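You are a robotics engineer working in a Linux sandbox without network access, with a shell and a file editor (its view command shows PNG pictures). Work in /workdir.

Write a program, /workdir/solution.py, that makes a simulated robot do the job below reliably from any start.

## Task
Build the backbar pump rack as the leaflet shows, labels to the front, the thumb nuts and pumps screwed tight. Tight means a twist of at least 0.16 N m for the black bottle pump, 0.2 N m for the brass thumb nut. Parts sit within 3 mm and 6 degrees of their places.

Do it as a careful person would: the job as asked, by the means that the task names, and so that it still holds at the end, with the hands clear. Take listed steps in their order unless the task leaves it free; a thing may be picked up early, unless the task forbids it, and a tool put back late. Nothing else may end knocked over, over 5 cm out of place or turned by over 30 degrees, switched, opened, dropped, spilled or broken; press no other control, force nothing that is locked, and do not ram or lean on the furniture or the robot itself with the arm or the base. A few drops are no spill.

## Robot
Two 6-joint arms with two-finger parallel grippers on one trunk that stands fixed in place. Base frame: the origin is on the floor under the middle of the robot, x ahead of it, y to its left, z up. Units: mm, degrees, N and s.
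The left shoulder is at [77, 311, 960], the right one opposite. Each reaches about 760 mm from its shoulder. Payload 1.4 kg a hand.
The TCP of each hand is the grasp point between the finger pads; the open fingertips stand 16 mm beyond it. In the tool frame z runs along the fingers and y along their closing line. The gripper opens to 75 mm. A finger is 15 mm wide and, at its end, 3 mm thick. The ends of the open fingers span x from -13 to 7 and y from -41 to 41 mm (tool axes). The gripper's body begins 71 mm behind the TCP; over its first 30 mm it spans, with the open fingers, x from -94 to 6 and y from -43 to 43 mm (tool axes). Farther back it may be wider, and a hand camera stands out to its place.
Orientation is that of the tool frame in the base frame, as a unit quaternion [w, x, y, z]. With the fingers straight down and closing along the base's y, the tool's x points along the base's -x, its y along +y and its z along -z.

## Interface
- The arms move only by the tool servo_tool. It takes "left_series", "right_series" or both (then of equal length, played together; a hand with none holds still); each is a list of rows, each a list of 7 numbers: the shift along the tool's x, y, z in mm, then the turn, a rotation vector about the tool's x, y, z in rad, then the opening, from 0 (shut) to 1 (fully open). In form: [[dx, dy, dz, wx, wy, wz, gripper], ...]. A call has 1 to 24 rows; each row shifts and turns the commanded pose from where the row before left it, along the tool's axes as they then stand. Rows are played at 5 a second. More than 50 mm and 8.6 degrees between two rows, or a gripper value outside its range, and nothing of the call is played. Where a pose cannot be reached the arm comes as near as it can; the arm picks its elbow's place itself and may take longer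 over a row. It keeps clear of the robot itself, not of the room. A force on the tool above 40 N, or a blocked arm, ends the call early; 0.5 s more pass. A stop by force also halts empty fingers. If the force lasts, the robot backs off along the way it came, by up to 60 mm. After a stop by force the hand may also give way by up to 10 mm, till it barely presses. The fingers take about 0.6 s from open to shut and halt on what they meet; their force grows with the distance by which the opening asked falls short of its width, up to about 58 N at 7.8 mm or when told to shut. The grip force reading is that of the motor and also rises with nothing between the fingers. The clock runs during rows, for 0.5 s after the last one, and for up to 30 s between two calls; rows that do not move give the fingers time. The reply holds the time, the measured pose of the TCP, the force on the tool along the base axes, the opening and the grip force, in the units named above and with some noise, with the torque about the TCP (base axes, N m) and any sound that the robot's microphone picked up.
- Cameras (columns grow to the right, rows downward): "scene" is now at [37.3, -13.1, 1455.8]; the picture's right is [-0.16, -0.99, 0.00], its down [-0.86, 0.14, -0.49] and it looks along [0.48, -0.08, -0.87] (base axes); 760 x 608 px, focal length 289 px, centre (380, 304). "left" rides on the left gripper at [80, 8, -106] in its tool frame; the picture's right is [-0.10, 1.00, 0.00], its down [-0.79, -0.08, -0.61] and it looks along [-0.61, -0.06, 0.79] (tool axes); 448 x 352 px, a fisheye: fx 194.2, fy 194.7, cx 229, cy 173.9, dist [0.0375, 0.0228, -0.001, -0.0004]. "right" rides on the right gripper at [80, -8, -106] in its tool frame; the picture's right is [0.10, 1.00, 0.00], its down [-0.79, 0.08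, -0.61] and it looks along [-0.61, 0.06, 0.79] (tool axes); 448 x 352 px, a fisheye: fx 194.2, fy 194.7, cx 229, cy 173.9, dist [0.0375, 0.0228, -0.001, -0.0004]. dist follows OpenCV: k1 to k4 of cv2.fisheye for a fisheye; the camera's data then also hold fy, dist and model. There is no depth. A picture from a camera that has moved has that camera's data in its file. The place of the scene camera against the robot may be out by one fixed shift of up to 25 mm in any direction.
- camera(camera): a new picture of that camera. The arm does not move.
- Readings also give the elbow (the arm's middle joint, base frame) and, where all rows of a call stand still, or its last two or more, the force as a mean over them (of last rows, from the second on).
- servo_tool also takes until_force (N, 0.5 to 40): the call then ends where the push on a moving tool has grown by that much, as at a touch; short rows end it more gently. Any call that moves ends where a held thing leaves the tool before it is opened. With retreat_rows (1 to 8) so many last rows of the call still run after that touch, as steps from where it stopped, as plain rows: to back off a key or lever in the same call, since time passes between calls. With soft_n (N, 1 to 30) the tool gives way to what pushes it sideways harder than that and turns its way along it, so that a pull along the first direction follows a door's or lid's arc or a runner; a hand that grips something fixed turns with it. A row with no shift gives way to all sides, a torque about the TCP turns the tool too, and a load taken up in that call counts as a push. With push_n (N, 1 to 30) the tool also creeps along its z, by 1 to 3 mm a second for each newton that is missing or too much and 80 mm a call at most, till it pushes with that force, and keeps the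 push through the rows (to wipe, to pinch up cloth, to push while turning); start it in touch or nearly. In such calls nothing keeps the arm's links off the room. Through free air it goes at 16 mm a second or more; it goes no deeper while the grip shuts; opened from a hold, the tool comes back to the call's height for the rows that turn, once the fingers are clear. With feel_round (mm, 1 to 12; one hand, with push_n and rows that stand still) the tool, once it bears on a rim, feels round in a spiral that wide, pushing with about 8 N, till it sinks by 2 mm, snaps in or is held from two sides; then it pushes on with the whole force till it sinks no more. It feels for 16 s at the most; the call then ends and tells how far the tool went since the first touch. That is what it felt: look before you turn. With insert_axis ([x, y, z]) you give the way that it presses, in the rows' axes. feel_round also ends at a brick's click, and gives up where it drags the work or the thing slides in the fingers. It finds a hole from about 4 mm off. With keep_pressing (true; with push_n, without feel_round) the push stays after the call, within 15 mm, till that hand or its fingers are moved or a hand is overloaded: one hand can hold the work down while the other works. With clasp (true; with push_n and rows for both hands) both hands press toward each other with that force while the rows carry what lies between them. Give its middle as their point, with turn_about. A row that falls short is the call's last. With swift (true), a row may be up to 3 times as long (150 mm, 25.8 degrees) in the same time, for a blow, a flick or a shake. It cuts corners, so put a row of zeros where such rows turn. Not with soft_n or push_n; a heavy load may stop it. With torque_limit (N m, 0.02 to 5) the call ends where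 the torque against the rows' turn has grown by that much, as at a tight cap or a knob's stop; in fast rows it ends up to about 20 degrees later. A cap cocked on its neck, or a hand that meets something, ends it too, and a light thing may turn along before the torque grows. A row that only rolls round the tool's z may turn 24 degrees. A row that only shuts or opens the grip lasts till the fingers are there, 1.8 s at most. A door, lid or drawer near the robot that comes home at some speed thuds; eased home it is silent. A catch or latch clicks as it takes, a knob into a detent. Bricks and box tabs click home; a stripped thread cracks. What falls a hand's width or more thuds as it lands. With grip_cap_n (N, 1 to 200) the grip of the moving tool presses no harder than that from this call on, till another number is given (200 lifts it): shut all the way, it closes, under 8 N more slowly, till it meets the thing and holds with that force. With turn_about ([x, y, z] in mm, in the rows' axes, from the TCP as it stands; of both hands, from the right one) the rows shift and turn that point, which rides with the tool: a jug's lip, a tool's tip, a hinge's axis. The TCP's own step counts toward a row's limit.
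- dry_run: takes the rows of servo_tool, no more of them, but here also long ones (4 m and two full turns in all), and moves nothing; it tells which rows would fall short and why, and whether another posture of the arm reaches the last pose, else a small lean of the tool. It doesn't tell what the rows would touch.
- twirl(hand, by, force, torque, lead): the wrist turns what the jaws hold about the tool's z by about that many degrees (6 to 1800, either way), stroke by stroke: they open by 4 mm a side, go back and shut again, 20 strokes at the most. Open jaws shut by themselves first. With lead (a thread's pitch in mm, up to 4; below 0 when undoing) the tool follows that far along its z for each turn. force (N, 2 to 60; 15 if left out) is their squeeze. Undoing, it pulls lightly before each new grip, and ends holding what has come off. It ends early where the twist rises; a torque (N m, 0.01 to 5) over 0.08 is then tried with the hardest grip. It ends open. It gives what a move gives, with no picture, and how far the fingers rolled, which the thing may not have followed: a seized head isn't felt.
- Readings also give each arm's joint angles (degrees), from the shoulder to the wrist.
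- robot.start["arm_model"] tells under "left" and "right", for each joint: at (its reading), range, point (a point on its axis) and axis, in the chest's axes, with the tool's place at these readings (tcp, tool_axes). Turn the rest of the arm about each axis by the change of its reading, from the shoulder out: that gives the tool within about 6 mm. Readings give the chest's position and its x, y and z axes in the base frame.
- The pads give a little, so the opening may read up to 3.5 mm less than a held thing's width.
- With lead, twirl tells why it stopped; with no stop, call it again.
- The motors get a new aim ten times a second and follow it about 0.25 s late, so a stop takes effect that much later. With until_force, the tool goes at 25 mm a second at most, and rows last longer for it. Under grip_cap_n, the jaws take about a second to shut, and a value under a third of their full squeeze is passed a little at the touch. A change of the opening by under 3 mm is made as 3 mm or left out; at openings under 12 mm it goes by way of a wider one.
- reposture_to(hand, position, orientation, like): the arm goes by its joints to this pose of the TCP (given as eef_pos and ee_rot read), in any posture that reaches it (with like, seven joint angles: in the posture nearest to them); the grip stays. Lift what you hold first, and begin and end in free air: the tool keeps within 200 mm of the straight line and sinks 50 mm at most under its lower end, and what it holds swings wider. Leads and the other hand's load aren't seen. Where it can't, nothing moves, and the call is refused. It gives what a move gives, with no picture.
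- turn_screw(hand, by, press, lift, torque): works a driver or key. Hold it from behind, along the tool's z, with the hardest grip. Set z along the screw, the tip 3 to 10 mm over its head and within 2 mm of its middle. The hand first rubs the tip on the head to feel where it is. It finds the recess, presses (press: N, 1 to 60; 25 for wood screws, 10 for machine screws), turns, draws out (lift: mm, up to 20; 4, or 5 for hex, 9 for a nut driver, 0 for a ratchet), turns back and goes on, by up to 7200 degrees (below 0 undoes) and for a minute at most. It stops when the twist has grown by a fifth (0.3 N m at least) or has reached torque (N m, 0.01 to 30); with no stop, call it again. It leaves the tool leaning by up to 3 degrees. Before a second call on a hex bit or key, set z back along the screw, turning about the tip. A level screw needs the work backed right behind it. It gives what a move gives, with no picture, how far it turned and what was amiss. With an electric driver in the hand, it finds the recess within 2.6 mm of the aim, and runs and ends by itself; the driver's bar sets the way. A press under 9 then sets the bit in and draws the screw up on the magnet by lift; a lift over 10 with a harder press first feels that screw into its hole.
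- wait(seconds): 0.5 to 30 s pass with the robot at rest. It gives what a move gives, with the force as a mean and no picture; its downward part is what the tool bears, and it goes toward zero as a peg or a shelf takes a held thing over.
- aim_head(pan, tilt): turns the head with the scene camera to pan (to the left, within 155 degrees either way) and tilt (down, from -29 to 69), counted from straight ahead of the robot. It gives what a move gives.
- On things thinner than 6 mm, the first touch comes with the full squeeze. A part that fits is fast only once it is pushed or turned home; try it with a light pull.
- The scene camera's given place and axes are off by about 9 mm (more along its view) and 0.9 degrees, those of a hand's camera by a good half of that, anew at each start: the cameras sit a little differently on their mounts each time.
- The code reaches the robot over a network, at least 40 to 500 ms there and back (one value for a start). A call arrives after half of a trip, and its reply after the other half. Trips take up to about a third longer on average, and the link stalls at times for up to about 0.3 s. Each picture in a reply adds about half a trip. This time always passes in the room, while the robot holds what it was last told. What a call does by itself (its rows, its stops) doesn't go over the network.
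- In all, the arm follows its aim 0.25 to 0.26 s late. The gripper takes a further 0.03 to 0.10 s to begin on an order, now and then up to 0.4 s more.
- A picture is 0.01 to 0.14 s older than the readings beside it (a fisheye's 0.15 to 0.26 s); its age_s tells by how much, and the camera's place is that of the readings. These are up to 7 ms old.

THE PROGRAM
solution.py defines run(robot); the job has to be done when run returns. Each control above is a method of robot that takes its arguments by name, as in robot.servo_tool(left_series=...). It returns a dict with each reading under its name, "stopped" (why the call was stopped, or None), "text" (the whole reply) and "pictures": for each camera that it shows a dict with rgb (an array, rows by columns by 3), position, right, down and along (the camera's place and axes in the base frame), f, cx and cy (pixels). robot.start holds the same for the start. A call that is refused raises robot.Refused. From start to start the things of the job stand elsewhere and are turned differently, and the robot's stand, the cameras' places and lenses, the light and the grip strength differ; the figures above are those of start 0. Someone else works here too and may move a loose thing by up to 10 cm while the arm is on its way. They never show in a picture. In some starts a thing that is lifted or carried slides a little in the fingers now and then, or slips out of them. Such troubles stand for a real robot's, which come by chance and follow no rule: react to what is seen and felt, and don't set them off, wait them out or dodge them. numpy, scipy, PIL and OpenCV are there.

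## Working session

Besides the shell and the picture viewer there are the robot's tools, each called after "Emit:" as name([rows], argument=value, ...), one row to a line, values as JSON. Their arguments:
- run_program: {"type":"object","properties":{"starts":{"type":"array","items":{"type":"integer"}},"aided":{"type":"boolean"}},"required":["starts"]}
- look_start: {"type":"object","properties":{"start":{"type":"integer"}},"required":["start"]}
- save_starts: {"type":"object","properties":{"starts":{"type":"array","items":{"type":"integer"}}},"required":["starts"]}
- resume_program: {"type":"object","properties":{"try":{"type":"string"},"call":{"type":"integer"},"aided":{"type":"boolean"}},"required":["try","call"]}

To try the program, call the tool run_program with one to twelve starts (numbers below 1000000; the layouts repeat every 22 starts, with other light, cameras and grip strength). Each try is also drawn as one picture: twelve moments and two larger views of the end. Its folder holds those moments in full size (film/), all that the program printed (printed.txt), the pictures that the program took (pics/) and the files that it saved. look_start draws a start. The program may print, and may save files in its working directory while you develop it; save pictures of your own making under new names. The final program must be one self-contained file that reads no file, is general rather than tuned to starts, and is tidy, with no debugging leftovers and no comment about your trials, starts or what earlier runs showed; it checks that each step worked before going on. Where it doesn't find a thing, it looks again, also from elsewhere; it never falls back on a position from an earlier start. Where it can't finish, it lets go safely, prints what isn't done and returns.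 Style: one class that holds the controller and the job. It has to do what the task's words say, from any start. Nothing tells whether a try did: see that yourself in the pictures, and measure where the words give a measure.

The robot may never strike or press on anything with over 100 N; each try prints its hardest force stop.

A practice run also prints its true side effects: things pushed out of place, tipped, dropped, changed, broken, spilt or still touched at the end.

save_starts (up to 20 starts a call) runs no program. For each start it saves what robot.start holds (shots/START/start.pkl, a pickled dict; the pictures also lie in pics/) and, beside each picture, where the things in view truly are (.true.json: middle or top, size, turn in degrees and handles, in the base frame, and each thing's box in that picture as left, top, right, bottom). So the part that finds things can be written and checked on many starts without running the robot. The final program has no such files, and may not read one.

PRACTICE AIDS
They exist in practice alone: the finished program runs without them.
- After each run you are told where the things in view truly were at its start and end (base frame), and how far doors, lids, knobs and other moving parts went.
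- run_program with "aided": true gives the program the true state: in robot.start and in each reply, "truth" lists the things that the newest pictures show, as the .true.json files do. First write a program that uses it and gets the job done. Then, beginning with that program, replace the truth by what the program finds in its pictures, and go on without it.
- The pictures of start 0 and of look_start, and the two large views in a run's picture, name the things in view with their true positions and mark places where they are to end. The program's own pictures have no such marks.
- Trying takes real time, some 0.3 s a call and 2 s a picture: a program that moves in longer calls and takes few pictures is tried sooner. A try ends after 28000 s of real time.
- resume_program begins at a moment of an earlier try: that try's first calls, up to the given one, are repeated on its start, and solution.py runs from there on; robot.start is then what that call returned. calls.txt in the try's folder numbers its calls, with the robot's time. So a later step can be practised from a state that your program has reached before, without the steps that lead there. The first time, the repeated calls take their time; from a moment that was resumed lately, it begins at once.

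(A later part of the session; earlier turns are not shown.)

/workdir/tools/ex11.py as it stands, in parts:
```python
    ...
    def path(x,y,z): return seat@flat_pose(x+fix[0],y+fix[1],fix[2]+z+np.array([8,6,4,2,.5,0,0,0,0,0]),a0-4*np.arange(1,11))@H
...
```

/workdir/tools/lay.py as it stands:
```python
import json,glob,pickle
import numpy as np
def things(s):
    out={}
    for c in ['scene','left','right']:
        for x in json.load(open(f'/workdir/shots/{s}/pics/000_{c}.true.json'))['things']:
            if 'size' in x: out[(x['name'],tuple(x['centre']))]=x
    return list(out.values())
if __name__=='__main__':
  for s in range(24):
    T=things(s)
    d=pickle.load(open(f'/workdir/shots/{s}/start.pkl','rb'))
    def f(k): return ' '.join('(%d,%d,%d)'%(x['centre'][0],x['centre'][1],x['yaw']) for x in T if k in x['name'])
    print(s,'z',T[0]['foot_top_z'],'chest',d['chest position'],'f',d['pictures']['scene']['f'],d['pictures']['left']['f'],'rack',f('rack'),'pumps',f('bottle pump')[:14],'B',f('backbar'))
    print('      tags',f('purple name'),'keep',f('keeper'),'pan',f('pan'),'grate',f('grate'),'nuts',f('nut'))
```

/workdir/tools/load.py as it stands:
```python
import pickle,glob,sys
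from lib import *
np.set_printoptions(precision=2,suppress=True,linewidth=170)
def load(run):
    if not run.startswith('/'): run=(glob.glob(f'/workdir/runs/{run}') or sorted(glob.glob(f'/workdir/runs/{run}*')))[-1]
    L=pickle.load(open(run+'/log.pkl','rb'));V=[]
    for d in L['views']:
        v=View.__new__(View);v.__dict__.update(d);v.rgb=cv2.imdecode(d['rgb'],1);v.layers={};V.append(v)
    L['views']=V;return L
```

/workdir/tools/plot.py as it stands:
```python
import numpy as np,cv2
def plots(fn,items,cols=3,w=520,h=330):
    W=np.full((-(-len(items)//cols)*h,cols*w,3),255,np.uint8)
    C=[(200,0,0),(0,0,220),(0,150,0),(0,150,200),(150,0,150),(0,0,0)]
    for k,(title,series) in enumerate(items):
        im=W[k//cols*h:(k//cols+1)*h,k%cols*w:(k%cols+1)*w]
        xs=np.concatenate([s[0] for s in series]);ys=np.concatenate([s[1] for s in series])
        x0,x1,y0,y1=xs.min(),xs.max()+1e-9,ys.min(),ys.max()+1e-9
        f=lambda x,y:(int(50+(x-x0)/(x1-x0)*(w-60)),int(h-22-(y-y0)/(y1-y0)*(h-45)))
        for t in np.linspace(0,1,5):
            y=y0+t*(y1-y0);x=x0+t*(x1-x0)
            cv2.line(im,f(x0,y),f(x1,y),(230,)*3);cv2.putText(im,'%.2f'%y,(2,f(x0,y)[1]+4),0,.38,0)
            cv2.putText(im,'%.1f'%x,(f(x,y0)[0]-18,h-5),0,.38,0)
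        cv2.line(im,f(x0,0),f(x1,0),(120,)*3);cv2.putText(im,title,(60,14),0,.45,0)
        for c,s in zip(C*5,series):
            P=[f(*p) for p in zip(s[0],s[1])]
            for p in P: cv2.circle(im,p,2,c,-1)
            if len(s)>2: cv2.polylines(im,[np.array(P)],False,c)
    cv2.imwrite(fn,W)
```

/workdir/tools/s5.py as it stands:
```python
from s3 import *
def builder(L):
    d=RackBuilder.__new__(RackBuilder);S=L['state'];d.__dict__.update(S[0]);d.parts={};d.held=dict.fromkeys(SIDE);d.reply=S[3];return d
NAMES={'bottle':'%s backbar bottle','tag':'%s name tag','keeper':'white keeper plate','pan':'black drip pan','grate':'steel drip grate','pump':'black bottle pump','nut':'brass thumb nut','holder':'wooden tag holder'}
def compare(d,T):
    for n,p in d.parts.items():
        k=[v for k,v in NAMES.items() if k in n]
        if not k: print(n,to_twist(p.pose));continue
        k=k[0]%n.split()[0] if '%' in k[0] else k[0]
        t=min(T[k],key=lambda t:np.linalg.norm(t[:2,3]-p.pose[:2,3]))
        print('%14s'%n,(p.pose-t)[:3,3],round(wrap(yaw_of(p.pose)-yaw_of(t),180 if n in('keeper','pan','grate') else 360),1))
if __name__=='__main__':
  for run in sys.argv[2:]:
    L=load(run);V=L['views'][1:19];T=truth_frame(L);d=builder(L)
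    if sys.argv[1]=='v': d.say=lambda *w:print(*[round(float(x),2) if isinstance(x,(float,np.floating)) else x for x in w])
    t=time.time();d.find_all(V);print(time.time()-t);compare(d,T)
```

View /workdir/start0/pics/000_scene.png

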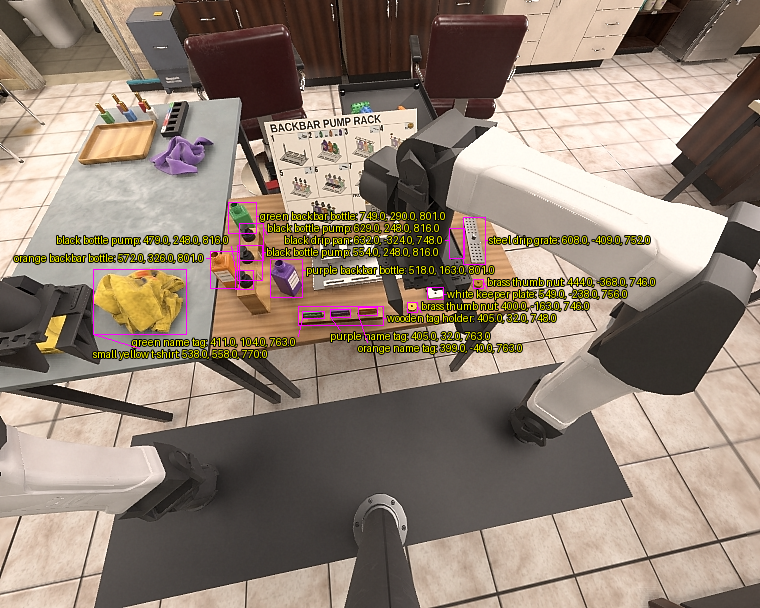

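```bash
cd /workdir && ls runs | tail -20; grep -E "=== STEP|DONE|TROUBLE|plan |touched|twisted|pulled|sweep" runs/027_start1/log.txt | cut -c1-170 | head -90; cat tools/p1.py
```

```text
024_start1
025_start1
026_start1
027_start1
027_start18
027_start2
027_start3
027_start4
027_start7
028_start0
028_start1
028_start2
028_start3
028_start4
028_start5
028_start6
028_start7
029_start1
029_start2
030_start1
=== STEP 0 ['purple bottle']
43 77 plan purple bottle left [17.17 10.   80.27] 17.52 40.0
65 141 touched [-0.4  0. ] [ 1.3   0.03 -3.6 ] 
DONE purple bottle [ 0.22 -0.    1.33 -0.06  0.25 -0.3 ] <517 37 809 y-91 t0> <474 -35 801 y-90 t0>
=== STEP 1 ['orange bottle']
71 148 plan orange bottle left [17.31 10.   52.66] -25.57 40.0
91 189 touched [-0.4  0. ] [ 1.83 -1.   -4.73] 
DONE orange bottle [   0.04   -0.35    0.79    0.37    0.32 -178.98] <517 -36 809 y-90 t0> <474 -35 801 y-90 t0>
=== STEP 2 ['green bottle']
98 197 plan green bottle left [16.6  10.   41.05] 58.17 45.0
122 246 touched [-0.4  0. ] [ -2.25   2.65 -13.  ] 
DONE green bottle [-0.57 -0.02  1.53 -0.39 -0.53  1.19] <517 -107 809 y90 t0> <474 -35 801 y-90 t0>
=== STEP 3 ['keeper']
128 252 plan keeper right [12.15  5.31 34.11] -2.26 40.0
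154 308 touched [-0.88  0.  ] [-0.31 -0.21 -4.15] 
157 314 touched [-0.88  0.  ] [-0.8  -0.08 -4.78] 
DONE keeper [  -1.1     0.66    0.1     0.35   -0.21 -179.95] <517 -34 850 y90 t0> <474 -35 801 y-90 t0>
=== STEP 4 ['nut 1', 'nut 2']
164 322 plan nut 2 right [15.04  7.8  32.7 ] -29.99 40.0
189 374 touched [-1.  0.] [-1.15  2.31 -0.56] 
190 377 touched [-1.  0.] [-0.21  4.29 -0.59] 
199 395 touched [-2.5  0. ] [0.37 4.05 1.  ] 
200 398 touched [0.5 0. ] [1.61 5.38 0.98] 
209 415 touched [-1.   0.9] [-0.82  4.23  0.59] 
210 418 touched [-1.  -0.9] [-0.96  4.91  1.09] 
219 436 touched [-1.  0.] [-1.36  2.59  1.37] 
220 438 touched [-2.5  0. ] [-1.26  0.47  1.78] 
229 456 touched [0.5 0. ] [2.4  4.01 0.13] 
230 458 touched [-1.   0.9] [ 1.02  4.37 -1.02] 
231 461 twisted [-0.45  3.88 -0.03] 
232 463 pulled 9.18 [-1.2, -0.7, -2.2]
241 481 touched [-1.  -0.9] [1.09 1.49 0.37] 
242 484 touched [-2.5 -0.9] [-1.75 -1.72  0.47] 
251 501 touched [-2.5  0.9] [-2.98  0.13  0.4 ] 
252 504 touched [0.5 0.9] [-1.22  1.77  0.48] 
261 522 touched [ 0.5 -0.9] [ 0.56  2.61 -1.03] 
262 524 twisted [0.31 2.36 1.09] 
263 526 pulled 4.39 [-1.3, -1.9, -2.3]
264 529 touched [-4.  0.] [-4.45  1.39 -0.38] 
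265 532 twisted [ 0.23  2.04 -0.3 ] 
266 533 pulled 12.68 [-2.0, -2.7, -2.7]
275 552 touched [2. 0.] [2.48 6.98 0.33] 
276 555 touched [-4.   0.9] [-1.76  0.09  0.41] 
277 557 twisted [1.01 1.38 0.45] 
278 559 pulled 6.57 [-5.5, -5.8, -2.9]
287 577 touched [-4.  -0.9] [-0.96 -2.65 -0.87] 
288 579 twisted [ 2.35  0.21 -2.81] 
289 581 pulled 0.0 [-2.9, -3.7, -7.5]
293 584 sweep left 19 45.0 25.0
DONE nut 2 [ -0.12   0.03   0.06   0.12  -0.36 -74.91] <517 88 859 y-64 t0> <474 -35 801 y-90 t0>
=== STEP 5 ['nut 1']
358 795 plan nut 1 right [14.79  7.89 30.5 ] -52.5 40.0
384 848 touched [-1.  0.] [2.66 1.4  0.48] 
385 851 touched [-1.  0.] [1.57 0.18 0.58] 
388 857 touched [-2.5  0. ] [-2.35 -1.14 -2.5 ] 
389 860 twisted [ 0.31  1.45 -0.18] 
390 861 pulled 0.55 [3.4, 0.1, -6.0]
394 865 sweep right 19 82.5 25.0
DONE nut 1 [ -0.37   0.08   0.93  -0.3   -0.58 -29.22] <518 -158 859 y167 t0> <475 -35 801 y-90 t0>
from s5 import *
from lay import things
def layout(s):
    T=things(s);P=sorted([t for t in T if 'bottle pump' in t['name']],key=lambda t:t['centre'][0])
    F=flat_pose(*P[1]['centre'][:2],740,P[0]['yaw']+90)@shift(15.5+5.6,-283.5)
    d=RackBuilder.__new__(RackBuilder);d.base={h:inverse(F) for h in SIDE};d.zeros={h:np.zeros(6) for h in SIDE};d.held=dict.fromkeys(SIDE)
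    d.parts={'rack':Part('rack',SHAPES['rack'],np.eye(4)),'leaflet':Part('leaflet',SHAPES['leaflet'],shift(135)),'stand':Part('stand',SHAPES['stand'],shift(-12.5,283.5))}
    cnt={}
    for t in T:
        p=inverse(F)@flat_pose(*t['centre'][:2],740,t['yaw']+90);n=t['name'];w=n.split()
        if 'backbar' in n: k,z=w[0]+' bottle',0
        elif 'name tag' in n: k,z=w[0]+' tag',5
        elif 'keeper' in n: k,z='keeper',14
        elif 'pump' in n and 'bottle' in n: k,z='pump',103;p=p@shift(5.6)
        elif w[-1] in('pan','grate','nut','holder'): k,z=w[-1],0
        else: continue
        name=k
        if k in('pump','nut'): cnt[k]=cnt.get(k,0)+1;name=f'{k} {cnt[k]}'
        d.parts[name]=Part(name,SHAPES[k],p@shift(z=z))
    d.parts['rest']=Part('rest',SHAPES['rest'],d.parts['keeper'].pose@shift(z=-14))
    return d,F
def steps():
    two=lambda *p:[shift(*p),shift(*p)@turn(2,180)]
    ys=(72,0,-72)
    return ([(f'{c} bottle',two(42,y,BASE_TOP)) for c,y in zip(COLOURS,ys)]+[('keeper',two(42,0,POST_TOP))]
      +[(f'nut {k+1}',list(shift(42,y,POST_TOP+PLATE)@turn(2,np.arange(0,360,30)))) for k,y in enumerate((123,-123))]
      +[(f'pump {k+1}',list(shift(42,y,115)@turn(2,np.arange(0,360,30)))) for k,y in enumerate(ys)]
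      +[('pan',two(PAN_X,0,BASE_TOP)),('grate',two(PAN_X,0,BASE_TOP+2))]+[(f'{c} tag',[shift(SLOT_X,y,BASE_TOP)]) for c,y in zip(COLOURS,ys)])
if __name__=='__main__':
  for s in map(int,sys.argv[1:]):
    d,F=layout(s);out=[];t=time.time()
    for name,goals in steps():
        if name not in d.parts: out.append('?');continue
        try:
            h,g,w,goal=d.plan(name,goals);P=goal@g
            out.append('%s%d/%d(%d,%d)'%(h[0],round(np.degrees(np.arctan2(P[1,2],P[0,2]))),round(180-lean_of(P)),d.report[1],d.report[2])+('y%d'%P[1,3] if name in('keeper','pan') else '')+('w%d'%w if name in ('pan','green tag') else ''))
        except Trouble: out.append('--'+name);goal=goals[0]
        d.parts[name].pose=goal
    print(s,int(F[0,3]),' '.join(out),round(time.time()-t),flush=True)
```

```bash
cd /workdir && sed -n '/=== STEP 4/,/=== STEP 5/p' runs/027_start1/log.txt | cut -c1-200 | head -110
```

```text
=== STEP 4 ['nut 1', 'nut 2']
MARK step 4 call 164
164 322 plan nut 2 right [15.04  7.8  32.7 ] -29.99 40.0
170 337 match nut 2 3 [0.69] 108.7 [ 0.51 -0.32  0.94 -0.   -0.   -0.  ] [0.27 0.25 0.28]
171 341 neared [-0.97 -0.79 -1.41]
172 341 match nut 2 4 [0.66] 139.21 [ 0.    0.22  0.52  0.   -0.   -0.  ] [0.25 0.22 0.22]
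173 344 neared [-1.29 -1.   -1.69]
174 347 neared [-0.58  0.07  0.15]
175 348 closed 24.2 46.9
177 350 in hand nut 2 0.61 27.65 [ 0.05 -0.08  0.29 -0.03  0.07  0.  ] [0.4  0.26 0.23 0.57 1.34 0.6 ] 24.2
180 357 in hand nut 2 0.46 20.5 [ 0.01 -0.14  0.5  -0.05  0.28  0.  ] [0.4  0.3  0.24 0.58 1.33 0.6 ] 24.1
180 357 match rack 1 [0.56 0.19 0.55 0.   0.63] 82.68 [-0.98  0.94 -0.06  0.04 -0.01 -0.06] [0.35 0.27 0.31]
   ERR nut 2 [ 0.9 -0.6  0.2] tilt 0 0.2 az 60 rack [474.0, -35.0, 801.0] -90.0
181 360 rehearsed [ 1.3  -0.88 -5.69]
182 360 in hand nut 2 0.5 22.63 [ 0.05 -0.1   0.32  0.01  0.2   0.  ] [0.4  0.28 0.24 0.58 1.3  0.6 ] 24.1
182 360 match rack 1 [0.57 0.2  0.16 0.   0.71] 91.21 [ 2.17 -0.96  0.36  0.01  0.04 -0.02] [0.33 0.23 0.24]
   ERR nut 2 [ 1.2  0.7 -0.1] tilt 1 0.5 az 59 rack [474.0, -35.0, 801.0] -90.0
183 364 rehearsed [-0.91  2.17 -3.8 ]
184 364 in hand nut 2 0.49 21.83 [ 0.05 -0.08  0.34 -0.03 -0.07  0.  ] [0.4  0.28 0.25 0.58 1.39 0.6 ] 24.1
184 364 match rack 1 [0.47 0.22 0.16 0.   0.69] 85.63 [-1.65  2.4  -0.22 -0.03 -0.    0.42] [0.34 0.21 0.23]
   ERR nut 2 [0.5 0.5 0.2] tilt 0 0.6 az 60 rack [474.0, -35.0, 801.0] -90.0
185 367 rehearsed [-0.57  1.95 -5.92]
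186 367 in hand nut 2 0.46 20.79 [ 0.04 -0.03  0.23  0.03  0.17  0.  ] [0.4  0.29 0.24 0.58 1.35 0.6 ] 24.1
186 367 match rack 1 [0.62 0.21 0.21 0.   0.72] 89.95 [ 0.09 -0.5  -0.86 -0.03  0.03  0.11] [0.33 0.22 0.23]
   ERR nut 2 [ 0.6  0.5 -0.2] tilt 0 0.2 az 60 rack [474.0, -35.0, 801.0] -90.0
187 371 rehearsed [-0.86  1.47 -4.96]
188 371 in hand nut 2 0.46 20.55 [ 0.04 -0.07  0.32  0.03  0.06  0.  ] [0.4  0.29 0.24 0.58 1.39 0.6 ] 24.1
188 371 match rack 1 [0.48 0.21 0.24 0.   0.7 ] 88.15 [-0.07  0.27 -0.24 -0.    0.04 -0.12] [0.33 0.22 0.23]
   ERR nut 2 [ 1.4  0.5 -0.7] tilt 1 0.2 az 60 rack [474.0, -35.0, 801.0] -90.0
MARK nut 2 rehearsed call 188
189 374 touched [-1.  0.] [-1.15  2.31 -0.56] 
190 377 touched [-1.  0.] [-0.21  4.29 -0.59] 
191 380 rehearsed [-1.37  2.45 -5.29]
192 380 in hand nut 2 0.47 20.95 [ 0.03 -0.03  0.4   0.01  0.07  0.  ] [0.4  0.29 0.24 0.58 1.34 0.6 ] 24.1
192 380 match rack 1 [0.54 0.2  0.18 0.   0.62] 83.73 [-0.26  0.01 -0.43 -0.03  0.02  0.  ] [0.33 0.21 0.22]
   ERR nut 2 [ 1.   0.8 -0.6] tilt 1 0.1 az 60 rack [474.0, -35.0, 801.0] -90.0
193 384 rehearsed [-1.31  0.75 -3.66]
194 384 in hand nut 2 0.49 21.9 [ 0.03 -0.08  0.35 -0.02 -0.27  0.  ] [0.4  0.29 0.25 0.57 1.36 0.6 ] 24.1
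194 384 match rack 1 [0.55 0.23 0.12 0.   0.72] 97.44 [ 0.4   0.28  0.64  0.02 -0.   -0.06] [0.32 0.21 0.23]
   ERR nut 2 [0.9 0.5 0.1] tilt 1 0.7 az 60 rack [474.0, -35.0, 801.0] -90.0
195 388 rehearsed [-3.57  2.13 -5.25]
196 388 in hand nut 2 0.46 20.51 [ 0.04  0.01  0.3  -0.01 -0.06 -0.  ] [0.4  0.3  0.25 0.58 1.41 0.6 ] 24.1
196 388 match rack 1 [0.55 0.22 0.22 0.   0.73] 96.11 [-0.31 -0.47 -0.42 -0.02  0.01  0.16] [0.33 0.22 0.22]
   ERR nut 2 [ 0.8  0.7 -0.5] tilt 0 0.4 az 60 rack [474.0, -35.0, 801.0] -90.0
197 392 rehearsed [-4.57  0.14 -3.19]
198 392 in hand nut 2 0.45 20.18 [ 0.03 -0.06  0.39  0.01 -0.01  0.  ] [0.4  0.3  0.24 0.58 1.33 0.6 ] 24.1
198 392 match rack 1 [0.55 0.2  0.23 0.   0.71] 100.41 [-0.22  0.95  0.3   0.04  0.03 -0.06] [0.32 0.21 0.23]
   ERR nut 2 [1.5 0.7 0.2] tilt 1 1.0 az 60 rack [474.0, -35.0, 801.0] -90.0
199 395 touched [-2.5  0. ] [0.37 4.05 1.  ] 
200 398 touched [0.5 0. ] [1.61 5.38 0.98] 
201 401 rehearsed [-2.76  1.17 -4.43]
202 401 in hand nut 2 0.38 16.89 [ 0.03 -0.08  0.42  0.01  0.03  0.  ] [0.4  0.31 0.25 0.58 1.47 0.6 ] 23.9
202 401 match rack 1 [0.57 0.2  0.18 0.   0.76] 94.56 [ 0.28 -0.62  0.07  0.01 -0.    0.04] [0.33 0.21 0.22]
   ERR nut 2 [0.9 0.6 0.2] tilt 1 0.5 az 60 rack [474.0, -35.0, 801.0] -90.0
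203 405 rehearsed [-2.1   1.73 -1.58]
204 405 in hand nut 2 0.47 21.11 [ 0.02 -0.07  0.47  0.05 -0.23  0.  ] [0.4  0.29 0.24 0.58 1.31 0.6 ] 23.9
204 405 match rack 1 [0.57 0.22 0.2  0.   0.75] 97.79 [-0.17 -0.23 -0.48 -0.05 -0.    0.18] [0.32 0.23 0.23]
   ERR nut 2 [ 0.5  0.6 -0.3] tilt 1 0.6 az 60 rack [474.0, -35.0, 801.0] -90.0
205 408 rehearsed [-1.82  1.25 -4.52]
206 408 in hand nut 2 0.42 18.89 [ 0.03  0.04  0.33  0.05 -0.28 -0.  ] [0.4  0.3  0.25 0.58 1.41 0.6 ] 23.9
206 408 match rack 1 [0.58 0.23 0.22 0.   0.7 ] 95.03 [-0.12  0.49  0.01 -0.    0.01 -0.02] [0.33 0.21 0.22]
   ERR nut 2 [ 0.6  0.6 -0.6] tilt 1 0.4 az 60 rack [474.0, -35.0, 801.0] -90.0
207 412 rehearsed [-1.29  1.64 -4.71]
208 412 in hand nut 2 0.42 18.68 [ 0.02  0.    0.41  0.04  0.   -0.  ] [0.4  0.3  0.25 0.58 1.39 0.6 ] 23.9
208 412 match rack 1 [0.66 0.23 0.24 0.   0.73] 96.46 [ 0.47 -0.85  0.1   0.02  0.01 -0.  ] [0.33 0.22 0.22]
   ERR nut 2 [ 0.8  0.8 -0.5] tilt 1 0.1 az 60 rack [474.0, -35.0, 801.0] -90.0
209 415 touched [-1.   0.9] [-0.82  4.23  0.59] 
210 418 touched [-1.  -0.9] [-0.96  4.91  1.09] 
211 421 rehearsed [-3.55  1.57 -2.54]
212 421 in hand nut 2 0.43 19.14 [ 0.03 -0.02  0.35  0.05 -0.01  0.  ] [0.4  0.29 0.25 0.58 1.41 0.6 ] 23.9
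212 421 match rack 1 [0.57 0.25 0.09 0.   0.64] 92.2 [-0.12  1.85  1.4   0.06 -0.02 -0.04] [0.32 0.21 0.23]
   ERR nut 2 [ 0.7  0.9 -0.1] tilt 1 0.6 az 60 rack [474.0, -35.0, 801.0] -90.0
213 425 rehearsed [-1.92  2.73 -4.14]
214 425 in hand nut 2 0.44 19.9 [ 0.03 -0.03  0.35  0.   -0.35  0.  ] [0.4  0.29 0.25 0.58 1.41 0.6 ] 23.9
214 425 match rack 1 [0.58 0.23 0.22 0.   0.69] 89.53 [ 0.01 -0.04  0.35  0.01 -0.02  0.06] [0.32 0.22 0.22]
   ERR nut 2 [ 0.9  1.1 -0.8] tilt 1 0.4 az 60 rack [474.0, -35.0, 801.0] -90.0
215 429 rehearsed [-2.34  0.47 -6.48]
216 429 in hand nut 2 0.47 20.99 [ 0.03 -0.01  0.34  0.02 -0.06  0.  ] [0.4  0.29 0.24 0.58 1.37 0.6 ] 23.9
216 429 match rack 1 [0.62 0.21 0.24 0.   0.67] 90.38 [-0.38 -1.59 -1.27 -0.05  0.04 -0.03] [0.34 0.22 0.22]
   ERR nut 2 [ 0.2  0.8 -0.2] tilt 1 0.2 az 60 rack [474.0, -35.0, 801.0] -90.0
217 432 rehearsed [-3.33  1.57 -1.92]
218 432 in hand nut 2 0.44 19.98 [ 0.03 -0.1   0.45  0.02  0.07  0.  ] [0.4  0.29 0.24 0.58 1.31 0.6 ] 23.9
218 432 match rack 1 [0.5  0.19 0.29 0.   0.75] 94.55 [-0.17  0.32 -0.55 -0.02  0.01 -0.04] [0.34 0.21 0.23]
   ERR nut 2 [ 0.5  0.5 -0.1] tilt 1 0.3 az 61 rack [474.0, -35.0, 801.0] -90.0
219 436 touched [-1.  0.] [-1.36  2.59  1.37] 
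220 438 touched [-2.5  0. ] [-1.26  0.47  1.78] 
221 442 rehearsed [-0.99  2.13 -0.21]
222 442 in hand nut 2 0.45 20.29 [ 0.02 -0.07  0.44  0.   -0.32  0.  ] [0.4  0.29 0.24 0.58 1.31 0.6 ] 23.9
222 442 match rack 1 [0.58 0.24 0.14 0.   0.67] 92.39 [ 1.01  0.33  1.15  0.06 -0.02 -0.1 ] [0.32 0.24 0.24]
   ERR nut 2 [ 1.6  0.6 -0.8] tilt 1 0.4 az 60 rack [474.0, -35.0, 801.0] -90.0
223 445 rehearsed [-1.92  2.07 -3.41]
224 445 in hand nut 2 0.45 20.25 [ 0.03 -0.01  0.37 -0.02 -0.42  0.  ] [0.4  0.29 0.24 0.58 1.32 0.6 ] 23.9
224 445 match rack 1 [0.57 0.24 0.22 0.   0.72] 94.37 [-0.91  0.9   0.04 -0.02 -0.03  0.28] [0.33 0.23 0.23]
   ERR nut 2 [0.7 0.6 0.2] tilt 1 0.4 az 60 rack [474.0, -35.0, 801.0] -90.0
225 449 rehearsed [-1.49  1.29 -5.69]
226 449 in hand nut 2 0.43 19.46 [ 0.04 -0.05  0.42  0.05 -0.16  0.  ] [0.4  0.3  0.25 0.58 1.37 0.6 ] 23.9
226 449 match rack 1 [0.62 0.21 0.22 0.   0.73] 90.75 [ 0.26 -1.25 -0.75 -0.02  0.01 -0.11] [0.32 0.22 0.22]
   ERR nut 2 [ 0.4  0.9 -0.5] tilt 0 0.3 az 60 rack [474.0, -35.0, 801.0] -90.0
227 452 rehearsed [-2.74  0.18 -3.59]
228 452 in hand nut 2 0.44 19.96 [ 0.02  0.03  0.37  0.01 -0.16 -0.  ] [0.4  0.29 0.25 0.58 1.35 0.6 ] 23.9
228 452 match rack 1 [0.6  0.25 0.07 0.   0.71] 96.68 [ 0.23  0.93  0.53  0.   -0.   -0.1 ] [0.31 0.21 0.23]
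   ERR nut 2 [ 0.5  1.1 -0.1] tilt 1 0.7 az 60 rack [474.0, -35.0, 801.0] -90.0
229 456 touched [0.5 0. ] [2.4  4.01 0.13] 
230 458 touched [-1.   0.9] [ 1.02  4.37 -1.02] 
231 461 twisted [-0.45  3.88 -0.03] 
232 463 pulled 9.18 [-1.2, -0.7, -2.2]
233 467 rehearsed [-3.16  2.03 -5.59]
234 467 in hand nut 2 0.47 21.01 [ 0.04  0.02  0.35  0.   -0.69  0.  ] [0.4  0.29 0.25 0.58 1.37 0.6 ] 23.9
234 467 match rack 1 [0.62 0.19 0.2  0.   0.71] 89.68 [-1.16  0.32 -0.75 -0.05 -0.    0.14] [0.33 0.22 0.23]
   ERR nut 2 [1.1 0.6 0.5] tilt 2 1.2 az 60 rack [474.0, -35.0, 801.0] -90.0
```

```bash
cd /workdir && cat tools/ex18.py tools/fr10.py; python3 - <<'E'
import sys;sys.path.insert(0,'tools')
import os;os.chdir('tools')
from load import *
for r in ('029_start1','029_start2'):
    L=load(r);R=L['state'][0]['res']
    print(r,len(R))
    import collections
    G=collections.defaultdict(list)
    for x in R:
        G[(x[0],x[1],len(x[2]))].append(x)
    for k,v in G.items():
        j=k[1];tr=np.array([x[5][j]-x[4][j] for x in v]);print(k,len(v),np.round(v[0][2],2),'trail',tr.mean().round(2),tr.std().round(2),'others',np.abs(np.array([x[4]-x[3] for x in v])).mean(0).round(2))
E
```

```text
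def job(d):
    h='left';d.swing(h,PARKED);d.resync(h);rng=np.random.default_rng(0)
    q=np.array([-20,34,67,20,114,18.]) if START()==1 else np.array([-30,10,85,50,80,0.]);d.swing(h,q)
    c=solve_arm(h,d.aim[h])[0];d.res=[]
    def go(tag,j,offs):
        nonlocal c
        a=d.read_joints(h);P=[c+o*np.eye(6)[j] for o in offs];d.play(h,[forward(h,p) for p in P]);c=P[-1];b=d.read_joints(h)
        d.res.append((tag,j,offs,a,b,c.copy()))
    for k in range(6):
        go('up',1,np.linspace(0,-3.2,4)[1:]);go('down',1,np.r_[1.6,np.linspace(1.6,3.2,6)[1:]])
    for j in (0,3,4,2):
        B=2*FRICTION[j]
        for tag,pat in (('ramp',[-B-1.2,-B-1.2,-1.2,-.8,-.5,-.25,0]),('step',[-B-1,-B-1,0]),('two',[-B-1.4,-B-1.4,-.3,0])):
            home=0
            for k in range(7):
                t=rng.uniform(-.5,.5);go(tag,j,np.array(pat)+t-home);home=t
        for k in range(10): go('creep',j,[.12])
import pickle,sys,glob
from lib import *
from plot import plots
np.set_printoptions(precision=2,suppress=True,linewidth=200,floatmode='fixed',sign=' ')
def tw(r): return from_twist(np.r_[r[:3],np.degrees(r[3:6])])
def data(run):
    L=pickle.load(open(run+'/log.pkl','rb'));A={};D={d[0]:d for d in L['drives']};out=[]
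    for n,name,kw,r in L['calls']:
        if name=='reposture_to':
            p=shift(*kw['position']);p[:3,:3]=Rotation.from_quat(kw['orientation'],scalar_first=True).as_matrix();A[kw['hand']]=p
        for h in SIDE:
            if name=='servo_tool' and h in A and f'{h}_series' in kw:
                for w in np.array(kw[f'{h}_series']): A[h]=A[h]@tw(np.r_[w[:3].round(1),w[3:6].round(4)])
                if r['stopped']:
                    p=shift(*r[f'{h}_eef_pos']);p[:3,:3]=Rotation.from_quat(r[f'{h}_ee_rot'],scalar_first=True).as_matrix();A[h]=p
                if n in D and D[n][6] and len(D[n][8])>4:
                    d=D[n];q=d[2];out.append((n,h,q,solve_arm(h,A[h])[0]-q,d[8],d[10],solve_arm(h,A[h])[1]))
    return out
if __name__=='__main__':
  R={r[-2:].strip('t'):data(r) for r in sorted(glob.glob('/workdir/runs/027*'))}
  for j in range(6):
    print('joint',j+1)
    for k,out in R.items():
        if k=='3': out=[o for o in out if o[0]<180]
        if k=='2': out=[o for o in out if o[0]<70 or 185<o[0]<240]
        s=''
        for h in SIDE:
          for load in (0,1):
            for sg in (1,-1):
                t=[o[3][j] for o in out if o[1]==h and ('bottle' in (o[5] or ''))==load and sg*(o[4][-1,j]-o[4][-3,j])>.25 and sg*(o[4][-1,j]-o[4][-5,j])>.9]
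                if len(t)>2: s+='%s%s%s %5.2f(%.2f,%d) '%(h[0],'B' if load else '','+' if sg>0 else '-',np.median(t),np.std(t),len(t))
        print('  ',k.ljust(2),s)
029_start1 136
('up', 1, 3) 6 [-1.07 -2.13 -3.2 ] trail -1.47 0.28 others [0.06 0.93 0.2  0.26 0.03 0.07]
('down', 1, 6) 6 [1.6  1.92 2.24 2.56 2.88 3.2 ] trail 0.85 0.11 others [0.03 0.88 0.42 0.36 0.04 0.03]
('ramp', 0, 7) 7 [-1.62 -1.62 -1.06 -0.66 -0.36 -0.11  0.14] trail 0.26 0.08 others [0.27 0.11 0.37 0.28 0.1  0.03]
('step', 0, 3) 7 [-1.33 -1.33  0.23] trail 0.38 0.08 others [0.56 0.04 0.31 0.14 0.06 0.04]
('two', 0, 4) 7 [-1.73 -1.73 -0.07  0.23] trail 0.37 0.15 others [0.24 0.04 0.31 0.09 0.08 0.03]
('creep', 0, 1) 10 [0.12] trail 0.3 0.06 others [0.11 0.02 0.04 0.04 0.06 0.04]
('ramp', 3, 7) 7 [-2.78 -2.78 -1.58 -1.18 -0.88 -0.63 -0.38] trail -0.13 0.27 others [0.04 0.05 0.22 0.32 0.03 0.04]
('step', 3, 3) 7 [-2.01 -2.01  0.19] trail 0.16 0.1 others [0.07 0.02 0.15 0.2  0.06 0.04]
('two', 3, 4) 7 [-2.79 -2.79 -0.49 -0.19] trail 0.21 0.17 others [0.04 0.02 0.11 0.48 0.04 0.04]
('creep', 3, 1) 10 [0.12] trail 0.3 0.17 others [0.05 0.03 0.02 0.11 0.04 0.03]
('ramp', 4, 7) 7 [-2.11 -2.11 -1.11 -0.71 -0.41 -0.16  0.09] trail 0.58 0.06 others [0.06 0.02 0.16 0.22 0.45 0.06]
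('step', 4, 3) 7 [-1.67 -1.67  0.33] trail 0.6 0.1 others [0.06 0.04 0.08 0.08 0.51 0.04]
('two', 4, 4) 7 [-2.45 -2.45 -0.35 -0.05] trail 0.46 0.11 others [0.05 0.03 0.11 0.13 0.25 0.07]
('creep', 4, 1) 10 [0.12] trail 0.69 0.17 others [0.03 0.01 0.02 0.01 0.1  0.01]
('ramp', 2, 7) 7 [-2.42 -2.42 -1.12 -0.72 -0.42 -0.17  0.08] trail -0.0 0.37 others [0.09 0.04 0.59 0.24 0.1  0.03]
('step', 2, 3) 7 [-2.17 -2.17  0.13] trail 0.81 0.46 others [0.1  0.06 0.38 0.18 0.06 0.07]
('two', 2, 4) 7 [-2.2 -2.2  0.2  0.5] trail 0.26 0.45 others [0.09 0.04 0.98 0.25 0.02 0.07]
('creep', 2, 1) 10 [0.12] trail 0.45 0.14 others [0.04 0.02 0.12 0.02 0.03 0.02]
029_start2 136
('up', 1, 3) 6 [-1.07 -2.13 -3.2 ] trail -0.96 0.13 others [0.04 1.5  0.11 0.2  0.1  0.06]
('down', 1, 6) 6 [1.6  1.92 2.24 2.56 2.88 3.2 ] trail 0.78 0.14 others [0.04 1.46 0.06 0.13 0.11 0.04]
('ramp', 0, 7) 7 [-1.62 -1.62 -1.06 -0.66 -0.36 -0.11  0.14] trail 0.15 0.05 others [0.28 0.07 0.04 0.03 0.06 0.07]
('step', 0, 3) 7 [-1.33 -1.33  0.23] trail 0.22 0.1 others [0.54 0.02 0.03 0.02 0.05 0.04]
('two', 0, 4) 7 [-1.73 -1.73 -0.07  0.23] trail 0.16 0.06 others [0.43 0.02 0.02 0.01 0.04 0.04]
('creep', 0, 1) 10 [0.12] trail 0.17 0.06 others [0.12 0.02 0.02 0.02 0.05 0.03]
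('ramp', 3, 7) 7 [-2.78 -2.78 -1.58 -1.18 -0.88 -0.63 -0.38] trail 0.51 0.23 others [0.06 0.02 0.03 0.41 0.04 0.02]
('step', 3, 3) 7 [-2.01 -2.01  0.19] trail 0.21 0.23 others [0.07 0.05 0.05 0.25 0.02 0.03]
('two', 3, 4) 7 [-2.79 -2.79 -0.49 -0.19] trail 0.22 0.09 others [0.03 0.01 0.03 0.24 0.02 0.02]
('creep', 3, 1) 10 [0.12] trail 0.35 0.11 others [0.03 0.02 0.03 0.13 0.04 0.03]
('ramp', 4, 7) 7 [-2.11 -2.11 -1.11 -0.71 -0.41 -0.16  0.09] trail 0.26 0.15 others [0.07 0.03 0.04 0.12 0.33 0.05]
('step', 4, 3) 7 [-1.67 -1.67  0.33] trail 0.19 0.12 others [0.09 0.02 0.02 0.03 0.52 0.05]
('two', 4, 4) 7 [-2.45 -2.45 -0.35 -0.05] trail 0.23 0.2 others [0.05 0.02 0.03 0.04 0.28 0.04]
('creep', 4, 1) 10 [0.12] trail 0.34 0.23 others [0.06 0.01 0.01 0.01 0.13 0.01]
('ramp', 2, 7) 7 [-2.42 -2.42 -1.12 -0.72 -0.42 -0.17  0.08] trail 0.5 0.17 others [0.05 0.03 0.57 0.08 0.07 0.05]
('step', 2, 3) 7 [-2.17 -2.17  0.13] trail 0.71 0.23 others [0.08 0.02 0.51 0.12 0.06 0.04]
('two', 2, 4) 7 [-2.2 -2.2  0.2  0.5] trail 0.69 0.32 others [0.09 0.05 0.38 0.09 0.06 0.04]
('creep', 2, 1) 10 [0.12] trail 0.45 0.1 others [0.09 0.02 0.11 0.02 0.05 0.03]
```

```bash
cd /workdir && sed -n '/=== STEP 5/,$p' runs/027_start1/log.txt | grep -E "stroke [0-9]|turned|call .* stopped|neared" | grep -v MARK | cut -c1-230 | tail -42; grep -h "stopped:" runs/027*/log.txt | sed 's/call [0-9]* //; s/[0-9.]\+/N/g' | cut -c1-260 | sort | uniq -c | sort -rn | head -12
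```

```text
456 1081 turned [-0.05 -0.79 -0.45] [ 0.28  0.99 -1.17  0.87  0.06  2.43] [0.09, -0.1, 0.47] [-7.3, -5.9, 0.1] 24.6
456 1081 stroke turned -132.96 0
458 1084 stroke 24 19 [-1.51  1.72 -0.32] 0.92 -163.64 <518 -158 859 y-111 t0> <474 -35 801 y-90 t0>
   [call 459 stopped: stopped in row 5 (right hand): the torque grew by the amount asked; the commanded pose is now the measured one ['stopped in row 5 (right hand): the torque grew by the amount asked; the commanded pose is now t
459 1087 stroke turned -15.27 1
460 1089 stroke 25 19 [3.47 0.77 1.85] 0.92 -163.64 <518 -158 859 y-111 t0> <474 -35 801 y-90 t0>
461 1092 neared [ 1.09 -0.61  0.71]
462 1097 turned [ 4.72  3.02 -1.04] [ 0.28 -1.13  1.14  0.15  1.98  2.82] [0.19, 0.14, 0.53] [3.5, -0.3, -1.7] 24.3
462 1097 stroke turned -60.56 0
463 1099 stroke 26 19 [0.41 0.14 0.1 ] 0.75 135.79 <518 -158 859 y-111 t0> <474 -35 801 y-90 t0>
   [call 464 stopped: stopped in row 13 (right hand): the held thing left the tool; the commanded pose is now the measured one ['stopped in row 13 (right hand): the held thing left the tool; the commanded pose is now the measured 
464 1103 turned [13.36  0.68  5.45] [-0.01 -0.01  0.02 -0.02 -0.03 -0.02] [0.04, -0.08, 0.08] [1.5, -0.4, -0.7] 4.9
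464 1103 stroke turned -78.2 0
466 1106 stroke 27 19 [-0.71 -0.95 -1.15] 0.98 57.59 <518 -158 859 y-111 t0> <475 -35 801 y-90 t0>
   [call 467 stopped: stopped in row 14 (right hand): the held thing left the tool; the commanded pose is now the measured one ['stopped in row 14 (right hand): the held thing left the tool; the commanded pose is now the measured 
467 1110 turned [17.18 -0.88 10.04] [ 0.01  0.04 -0.09  0.09  0.04 -0.  ] [-0.01, -0.02, 0.01] [-0.2, 0.2, -0.2] 0.0
467 1110 stroke turned -86.6 0
468 1113 stroke 28 19 [-5.26 -1.99 -2.55] 0.74 -29.01 <518 -158 859 y-111 t0> <475 -35 801 y-90 t0>
469 1116 neared [ 0.81 -0.52 -0.14]
   [call 470 stopped: stopped in row 14 (right hand): the held thing left the tool; the commanded pose is now the measured one ['stopped in row 14 (right hand): the held thing left the tool; the commanded pose is now the measured 
470 1120 turned [18.8  -2.46  7.29] [ 0.   -0.03  0.07 -0.08  0.   -0.  ] [0.01, -0.05, -0.04] [-0.5, 0.3, -0.5] 0.0
470 1120 stroke turned -86.94 0
471 1123 stroke 29 19 [-0.19  2.36  1.2 ] 0.5 -115.95 <518 -158 859 y-111 t0> <475 -35 801 y-90 t0>
   [call 472 stopped: stopped in row 5 (right hand): the torque grew by the amount asked; the commanded pose is now the measured one ['stopped in row 5 (right hand): the torque grew by the amount asked; the commanded pose is now t
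472 1125 stroke turned -16.08 1
474 1127 stroke 30 19 [2.69 0.85 0.92] 0.79 -115.95 <518 -158 859 y-111 t0> <475 -35 801 y-90 t0>
475 1130 neared [ 2.03 -0.85 -0.64]
476 1137 turned [ 1.25  1.56 -1.3 ] [ 0.24 -1.01  0.97 -0.47  2.01  2.91] [0.01, -0.07, 0.47] [1.7, -0.6, -0.9] 24.6
476 1137 stroke turned -60.7 0
477 1139 stroke 31 19 [1.08 0.05 1.76] 0.62 -176.65 <518 -158 859 y-111 t0> <475 -35 801 y-90 t0>
   [call 478 stopped: stopped in row 13 (right hand): the held thing left the tool; the commanded pose is now the measured one ['stopped in row 13 (right hand): the held thing left the tool; the commanded pose is now the measured 
478 1144 turned [12.19  0.15  5.6 ] [-0.02 -0.08  0.16 -0.17 -0.07 -0.02] [0.02, -0.07, 0.07] [1.3, -1.4, 1.3] 0.0
478 1144 stroke turned -79.03 0
479 1147 stroke 32 19 [-1.29 -0.68 -1.47] 0.4 104.32 <518 -158 859 y-111 t0> <475 -35 801 y-90 t0>
480 1152 turned [ 0.58 -1.52 -0.9 ] [ 0.39  1.13 -0.81  1.36  0.75  2.19] [0.03, 0.17, 0.32] [-6.9, -5.0, 0.5] 23.9
480 1152 stroke turned -133.39 0
482 1155 stroke 33 19 [-1.15 -1.13 -1.45] 0.93 -29.07 <518 -158 859 y167 t0> <475 -35 801 y-90 t0>
   [call 483 stopped: stopped in row 7 (right hand): the torque grew by the amount asked; the commanded pose is now the measured one ['stopped in row 7 (right hand): the torque grew by the amount asked; the commanded pose is now t
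483 1159 stroke turned -25.11 1
484 1160 stroke 34 19 [-0.86  0.99 -1.09] 0.93 -29.07 <518 -158 859 y167 t0> <475 -35 801 y-90 t0>
   [call 485 stopped: stopped in row 11 (right hand): the torque grew by the amount asked; the commanded pose is now the measured one ['stopped in row 11 (right hand): the torque grew by the amount asked; the commanded pose is now
485 1164 stroke turned -25.3 2
     23    [stopped: None ['left hand out of reach, approached as far as the arm can: row N (row N: joint N at its end (N is at the shoulder); short by N mm and N degrees)'] ]
     10    [stopped: None ["left hand out of reach, approached as far as the arm can: row N (row N: the arm can't take that pose from this posture; short by N mm and N degrees)"] ]
      6    [stopped: stopped in row N (right hand): the torque grew by the amount asked; the commanded pose is now the measured one ['stopped in row N (right hand): the torque grew by the amount asked; the commanded pose is now the measured one'] ]
      6    [stopped: stopped in row N (right hand): the held thing left the tool; the commanded pose is now the measured one ['stopped in row N (right hand): the held thing left the tool; the commanded pose is now the measured one'] ]
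      4    [stopped: stopped in row N (left hand): the torque grew by the amount asked; the commanded pose is now the measured one ['stopped in row N (left hand): the torque grew by the amount asked; the commanded pose is now the measured one'] ]
      3    [stopped: None ['left hand out of reach, approached as far as the arm can: row N (row N: joint N, N at its end (N is at the shoulder); short by N mm and N degrees)'] ]
      1    [stopped: None ["left hand out of reach, approached as far as the arm can: row N (row N: the arm would meet the robot's body; short by N mm and N degrees)"] ]
```

```bash
cd /workdir && sed -n '/=== STEP 4/,$p' runs/027_start1/log.txt | grep -E "stroke [0-9]| turned \[|call .* stopped|stroke turned" | grep -v MARK | sed -E 's/.*stopped in row ([0-9]+) .[a-z]+ hand.: the ([a-z]+).*/STOP \1 \2/; s/^[0-9]+ [0-9]+ turned \[[^]]*\] \[[^]]*\] /T /; s/^[0-9]+ [0-9]+ stroke turned/=/; s/^[0-9]+ [0-9]+ stroke ([0-9]+) [0-9]+ \[[^]]*\] /@\1 /; s/ <47.*//' | tr '\n' ' ' | sed 's/@/\n@/g' | cut -c1-150 | head -56; grep -i -h "sound\|crack\|thud\|click" runs/027*/log.txt | head
```

```text
@0 5.98 45.6 <517 88 865 y-21 t0> T [0.05, -0.2, 0.04] [-1.0, -1.2, -0.1] 24.1 = -134.9 0 
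@1 5.6 -89.3 <517 88 865 y-157 t0> T [0.0, -0.09, 0.06] [-6.9, 1.2, 0.0] 24.7 = -135.22 0 
@2 5.23 135.48 <517 88 865 y66 t0> T [0.0, -0.14, 0.1] [-4.2, 2.1, -0.6] 24.7 = -135.15 0 
@3 4.63 0.32 <517 88 864 y-68 t0> T [0.04, 0.01, 0.07] [-9.8, 2.3, -0.4] 23.9 = -134.44 0 
@4 4.25 -134.11 <517 88 864 y159 t0> T [0.03, -0.31, 0.08] [-9.6, 2.7, -0.4] 24.1 = -135.3 0 
@5 3.88 90.59 <517 88 864 y21 t0> T [0.02, -0.24, 0.05] [-1.7, -0.1, -1.4] 24.4 = -134.87 0 
@6 3.24 -44.28 <517 88 863 y-116 t0> T [0.03, -0.04, 0.07] [-2.0, 0.5, -0.2] 24.8 = -134.82 0 
@7 2.87 -179.1 <517 88 863 y110 t0> T [0.01, -0.09, 0.08] [-6.2, 1.7, -1.7] 23.9 = -134.95 0 
@8 2.5 45.95 <517 88 862 y-20 t0> T [0.05, -0.23, 0.05] [-1.0, -0.6, 0.2] 24.1 = -134.87 0 
@9 2.82 -88.92 <517 88 862 y-157 t0> T [0.15, 0.15, 0.08] [-4.6, 0.9, -0.7] 24.8 = -134.72 0 
@10 2.45 136.36 <517 88 862 y67 t0> T [0.19, -0.17, 0.09] [0.1, -0.9, 0.8] 24.8 = -134.73 0 
@11 2.08 1.63 <517 88 861 y-67 t0> T [0.02, -0.25, 0.05] [-9.1, 1.4, -0.8] 23.9 = -134.83 0 
@12 1.79 -133.21 <517 88 861 y158 t0> T [0.04, 0.03, 0.07] [-1.4, -0.5, -1.3] 23.9 = -134.77 0 
@13 1.42 92.02 <517 88 861 y21 t0> T [0.0, -0.23, 0.05] [-7.1, 3.3, -0.1] 24.6 = -134.87 0 
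@14 1.04 -42.85 <517 88 860 y-115 t0> T [0.09, -0.07, 0.08] [1.2, 0.2, -1.1] 24.8 = -134.7 0 
@15 0.8 -177.56 <517 88 860 y110 t0> T [0.09, -0.07, 0.18] [-5.1, 2.2, 0.7] 23.9 = -134.47 0 
@16 0.42 47.97 <517 88 859 y-19 t0> STOP 5 torque = -14.17 1 
@17 0.42 47.97 <517 88 859 y-36 t0> T [-0.15, 0.06, 0.46] [5.6, -2.4, 0.3] 24.3 = -60.46 0 
@18 0.48 -12.49 <517 88 859 y-44 t0> STOP 9 torque = -39.69 1 
@19 0.48 -12.49 <517 88 859 y-64 t0> T [0.1, -0.01, 0.21] [0.2, -1.3, -0.1] 24.6 = -62.44 0 
@20 0.31 -74.93 <517 88 859 y-64 t0> STOP 5 torque = -2.74 1 
@21 0.06 -74.93 <517 88 859 y-64 t0> STOP 3 torque = -0.33 2 
@0 6.76 15.09 <517 -158 865 y-83 t0> T [0.13, 0.07, 0.05] [-6.4, -2.9, -0.4] 24.7 = -134.78 0 
@1 6.39 -119.69 <517 -158 865 y141 t0> T [0.08, -0.01, 0.05] [-5.9, -3.4, 0.2] 24.7 = -135.09 0 
@2 6.02 105.23 <517 -158 865 y7 t0> T [0.1, -0.06, 0.11] [-9.3, -4.1, -0.4] 23.8 = -134.64 0 
@3 5.99 -29.41 <517 -158 864 y-125 t0> T [0.11, -0.16, 0.1] [-7.1, -3.5, -0.1] 24.1 = -134.93 0 
@4 5.62 -164.35 <517 -158 864 y96 t0> T [0.06, -0.11, 0.11] [-6.8, -2.9, 0.1] 24.6 = -134.8 0 
@5 5.24 60.85 <517 -158 863 y-40 t0> T [0.14, -0.21, 0.09] [-7.0, -3.0, -0.7] 24.7 = -134.6 0 
@6 4.84 -73.74 <517 -158 863 y-174 t0> T [0.04, 0.03, 0.06] [-2.5, -0.7, -0.6] 23.8 = -134.38 0 
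@7 4.47 151.88 <518 -158 863 y55 t0> T [0.0, 0.11, 0.05] [-5.6, -1.9, 0.3] 24.2 = -134.71 0 
@8 4.1 17.17 <518 -158 862 y-82 t0> T [0.24, -0.3, 0.06] [-9.9, -3.3, -1.2] 24.8 = -134.76 0 
@9 3.54 -117.59 <518 -158 862 y143 t0> T [-0.08, 0.19, 0.05] [-1.6, -0.2, -0.9] 24.6 = -134.74 0 
@10 3.17 107.67 <518 -158 862 y10 t0> T [0.31, -0.21, 0.05] [-8.8, -5.4, 0.0] 23.7 = -134.71 0 
@11 2.79 -27.04 <518 -158 861 y-124 t0> T [0.06, 0.04, 0.05] [-6.7, -3.7, 0.0] 24.2 = -134.73 0 
@12 2.28 -161.76 <518 -158 861 y98 t0> T [0.04, 0.01, 0.04] [-7.5, -3.8, 0.9] 24.7 = -134.43 0 
@13 1.91 63.8 <518 -158 860 y-37 t0> T [-0.01, 0.09, 0.05] [-7.3, -2.9, -0.1] 24.6 = -134.78 0 
@14 1.53 -70.98 <518 -158 860 y-170 t0> T [0.06, 0.07, -0.04] [-5.4, -2.7, -0.1] 23.7 = -134.43 0 
@15 1.16 154.59 <518 -158 860 y57 t0> T [-0.07, 0.08, 0.22] [-6.6, -3.2, -0.5] 24.8 = -133.36 0 
@16 0.79 21.23 <518 -158 859 y-66 t0> STOP 12 held T [0.01, -0.02, -0.01] [-0.6, 0.0, 0.3] 0.7 = -71.44 0 
@17 0.59 -50.21 <518 -158 859 y-72 t0> T [0.08, 0.06, 0.4] [-6.2, -4.4, 0.4] 24.6 = -133.07 0 
@18 0.76 176.72 <518 -158 859 y-110 t0> STOP 5 torque = -14.43 1 
@19 0.76 176.72 <518 -158 859 y-110 t0> T [0.09, 0.16, 0.58] [4.3, 0.8, -0.1] 24.2 = -60.12 0 
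@20 0.6 116.6 <518 -158 859 y-111 t0> STOP 5 torque = -14.85 1 
@21 0.76 116.6 <518 -158 859 y-111 t0> T [-0.15, 0.0, 0.41] [2.3, 0.4, -1.0] 24.6 = -60.91 0 
@22 0.59 55.69 <518 -158 859 y-111 t0> STOP 14 held T [0.06, -0.03, -0.02] [0.1, -0.7, 0.1] 0.0 = -86.37 0 
@23 0.35 -30.68 <518 -158 859 y-111 t0> T [0.09, -0.1, 0.47] [-7.3, -5.9, 0.1] 24.6 = -132.96 0 
@24 0.92 -163.64 <518 -158 859 y-111 t0> STOP 5 torque = -15.27 1 
@25 0.92 -163.64 <518 -158 859 y-111 t0> T [0.19, 0.14, 0.53] [3.5, -0.3, -1.7] 24.3 = -60.56 0 
@26 0.75 135.79 <518 -158 859 y-111 t0> STOP 13 held T [0.04, -0.08, 0.08] [1.5, -0.4, -0.7] 4.9 = -78.2 0 
@27 0.98 57.59 <518 -158 859 y-111 t0> STOP 14 held T [-0.01, -0.02, 0.01] [-0.2, 0.2, -0.2] 0.0 = -86.6 0 
@28 0.74 -29.01 <518 -158 859 y-111 t0> STOP 14 held T [0.01, -0.05, -0.04] [-0.5, 0.3, -0.5] 0.0 = -86.94 0 
@29 0.5 -115.95 <518 -158 859 y-111 t0> STOP 5 torque = -16.08 1 
@30 0.79 -115.95 <518 -158 859 y-111 t0> T [0.01, -0.07, 0.47] [1.7, -0.6, -0.9] 24.6 = -60.7 0 
@31 0.62 -176.65 <518 -158 859 y-111 t0> STOP 13 held T [0.02, -0.07, 0.07] [1.3, -1.4, 1.3] 0.0 = -79.03 0 
@32 0.4 104.32 <518 -158 859 y-111 t0> T [0.03, 0.17, 0.32] [-6.9, -5.0, 0.5] 23.9 = -133.39 0 
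```

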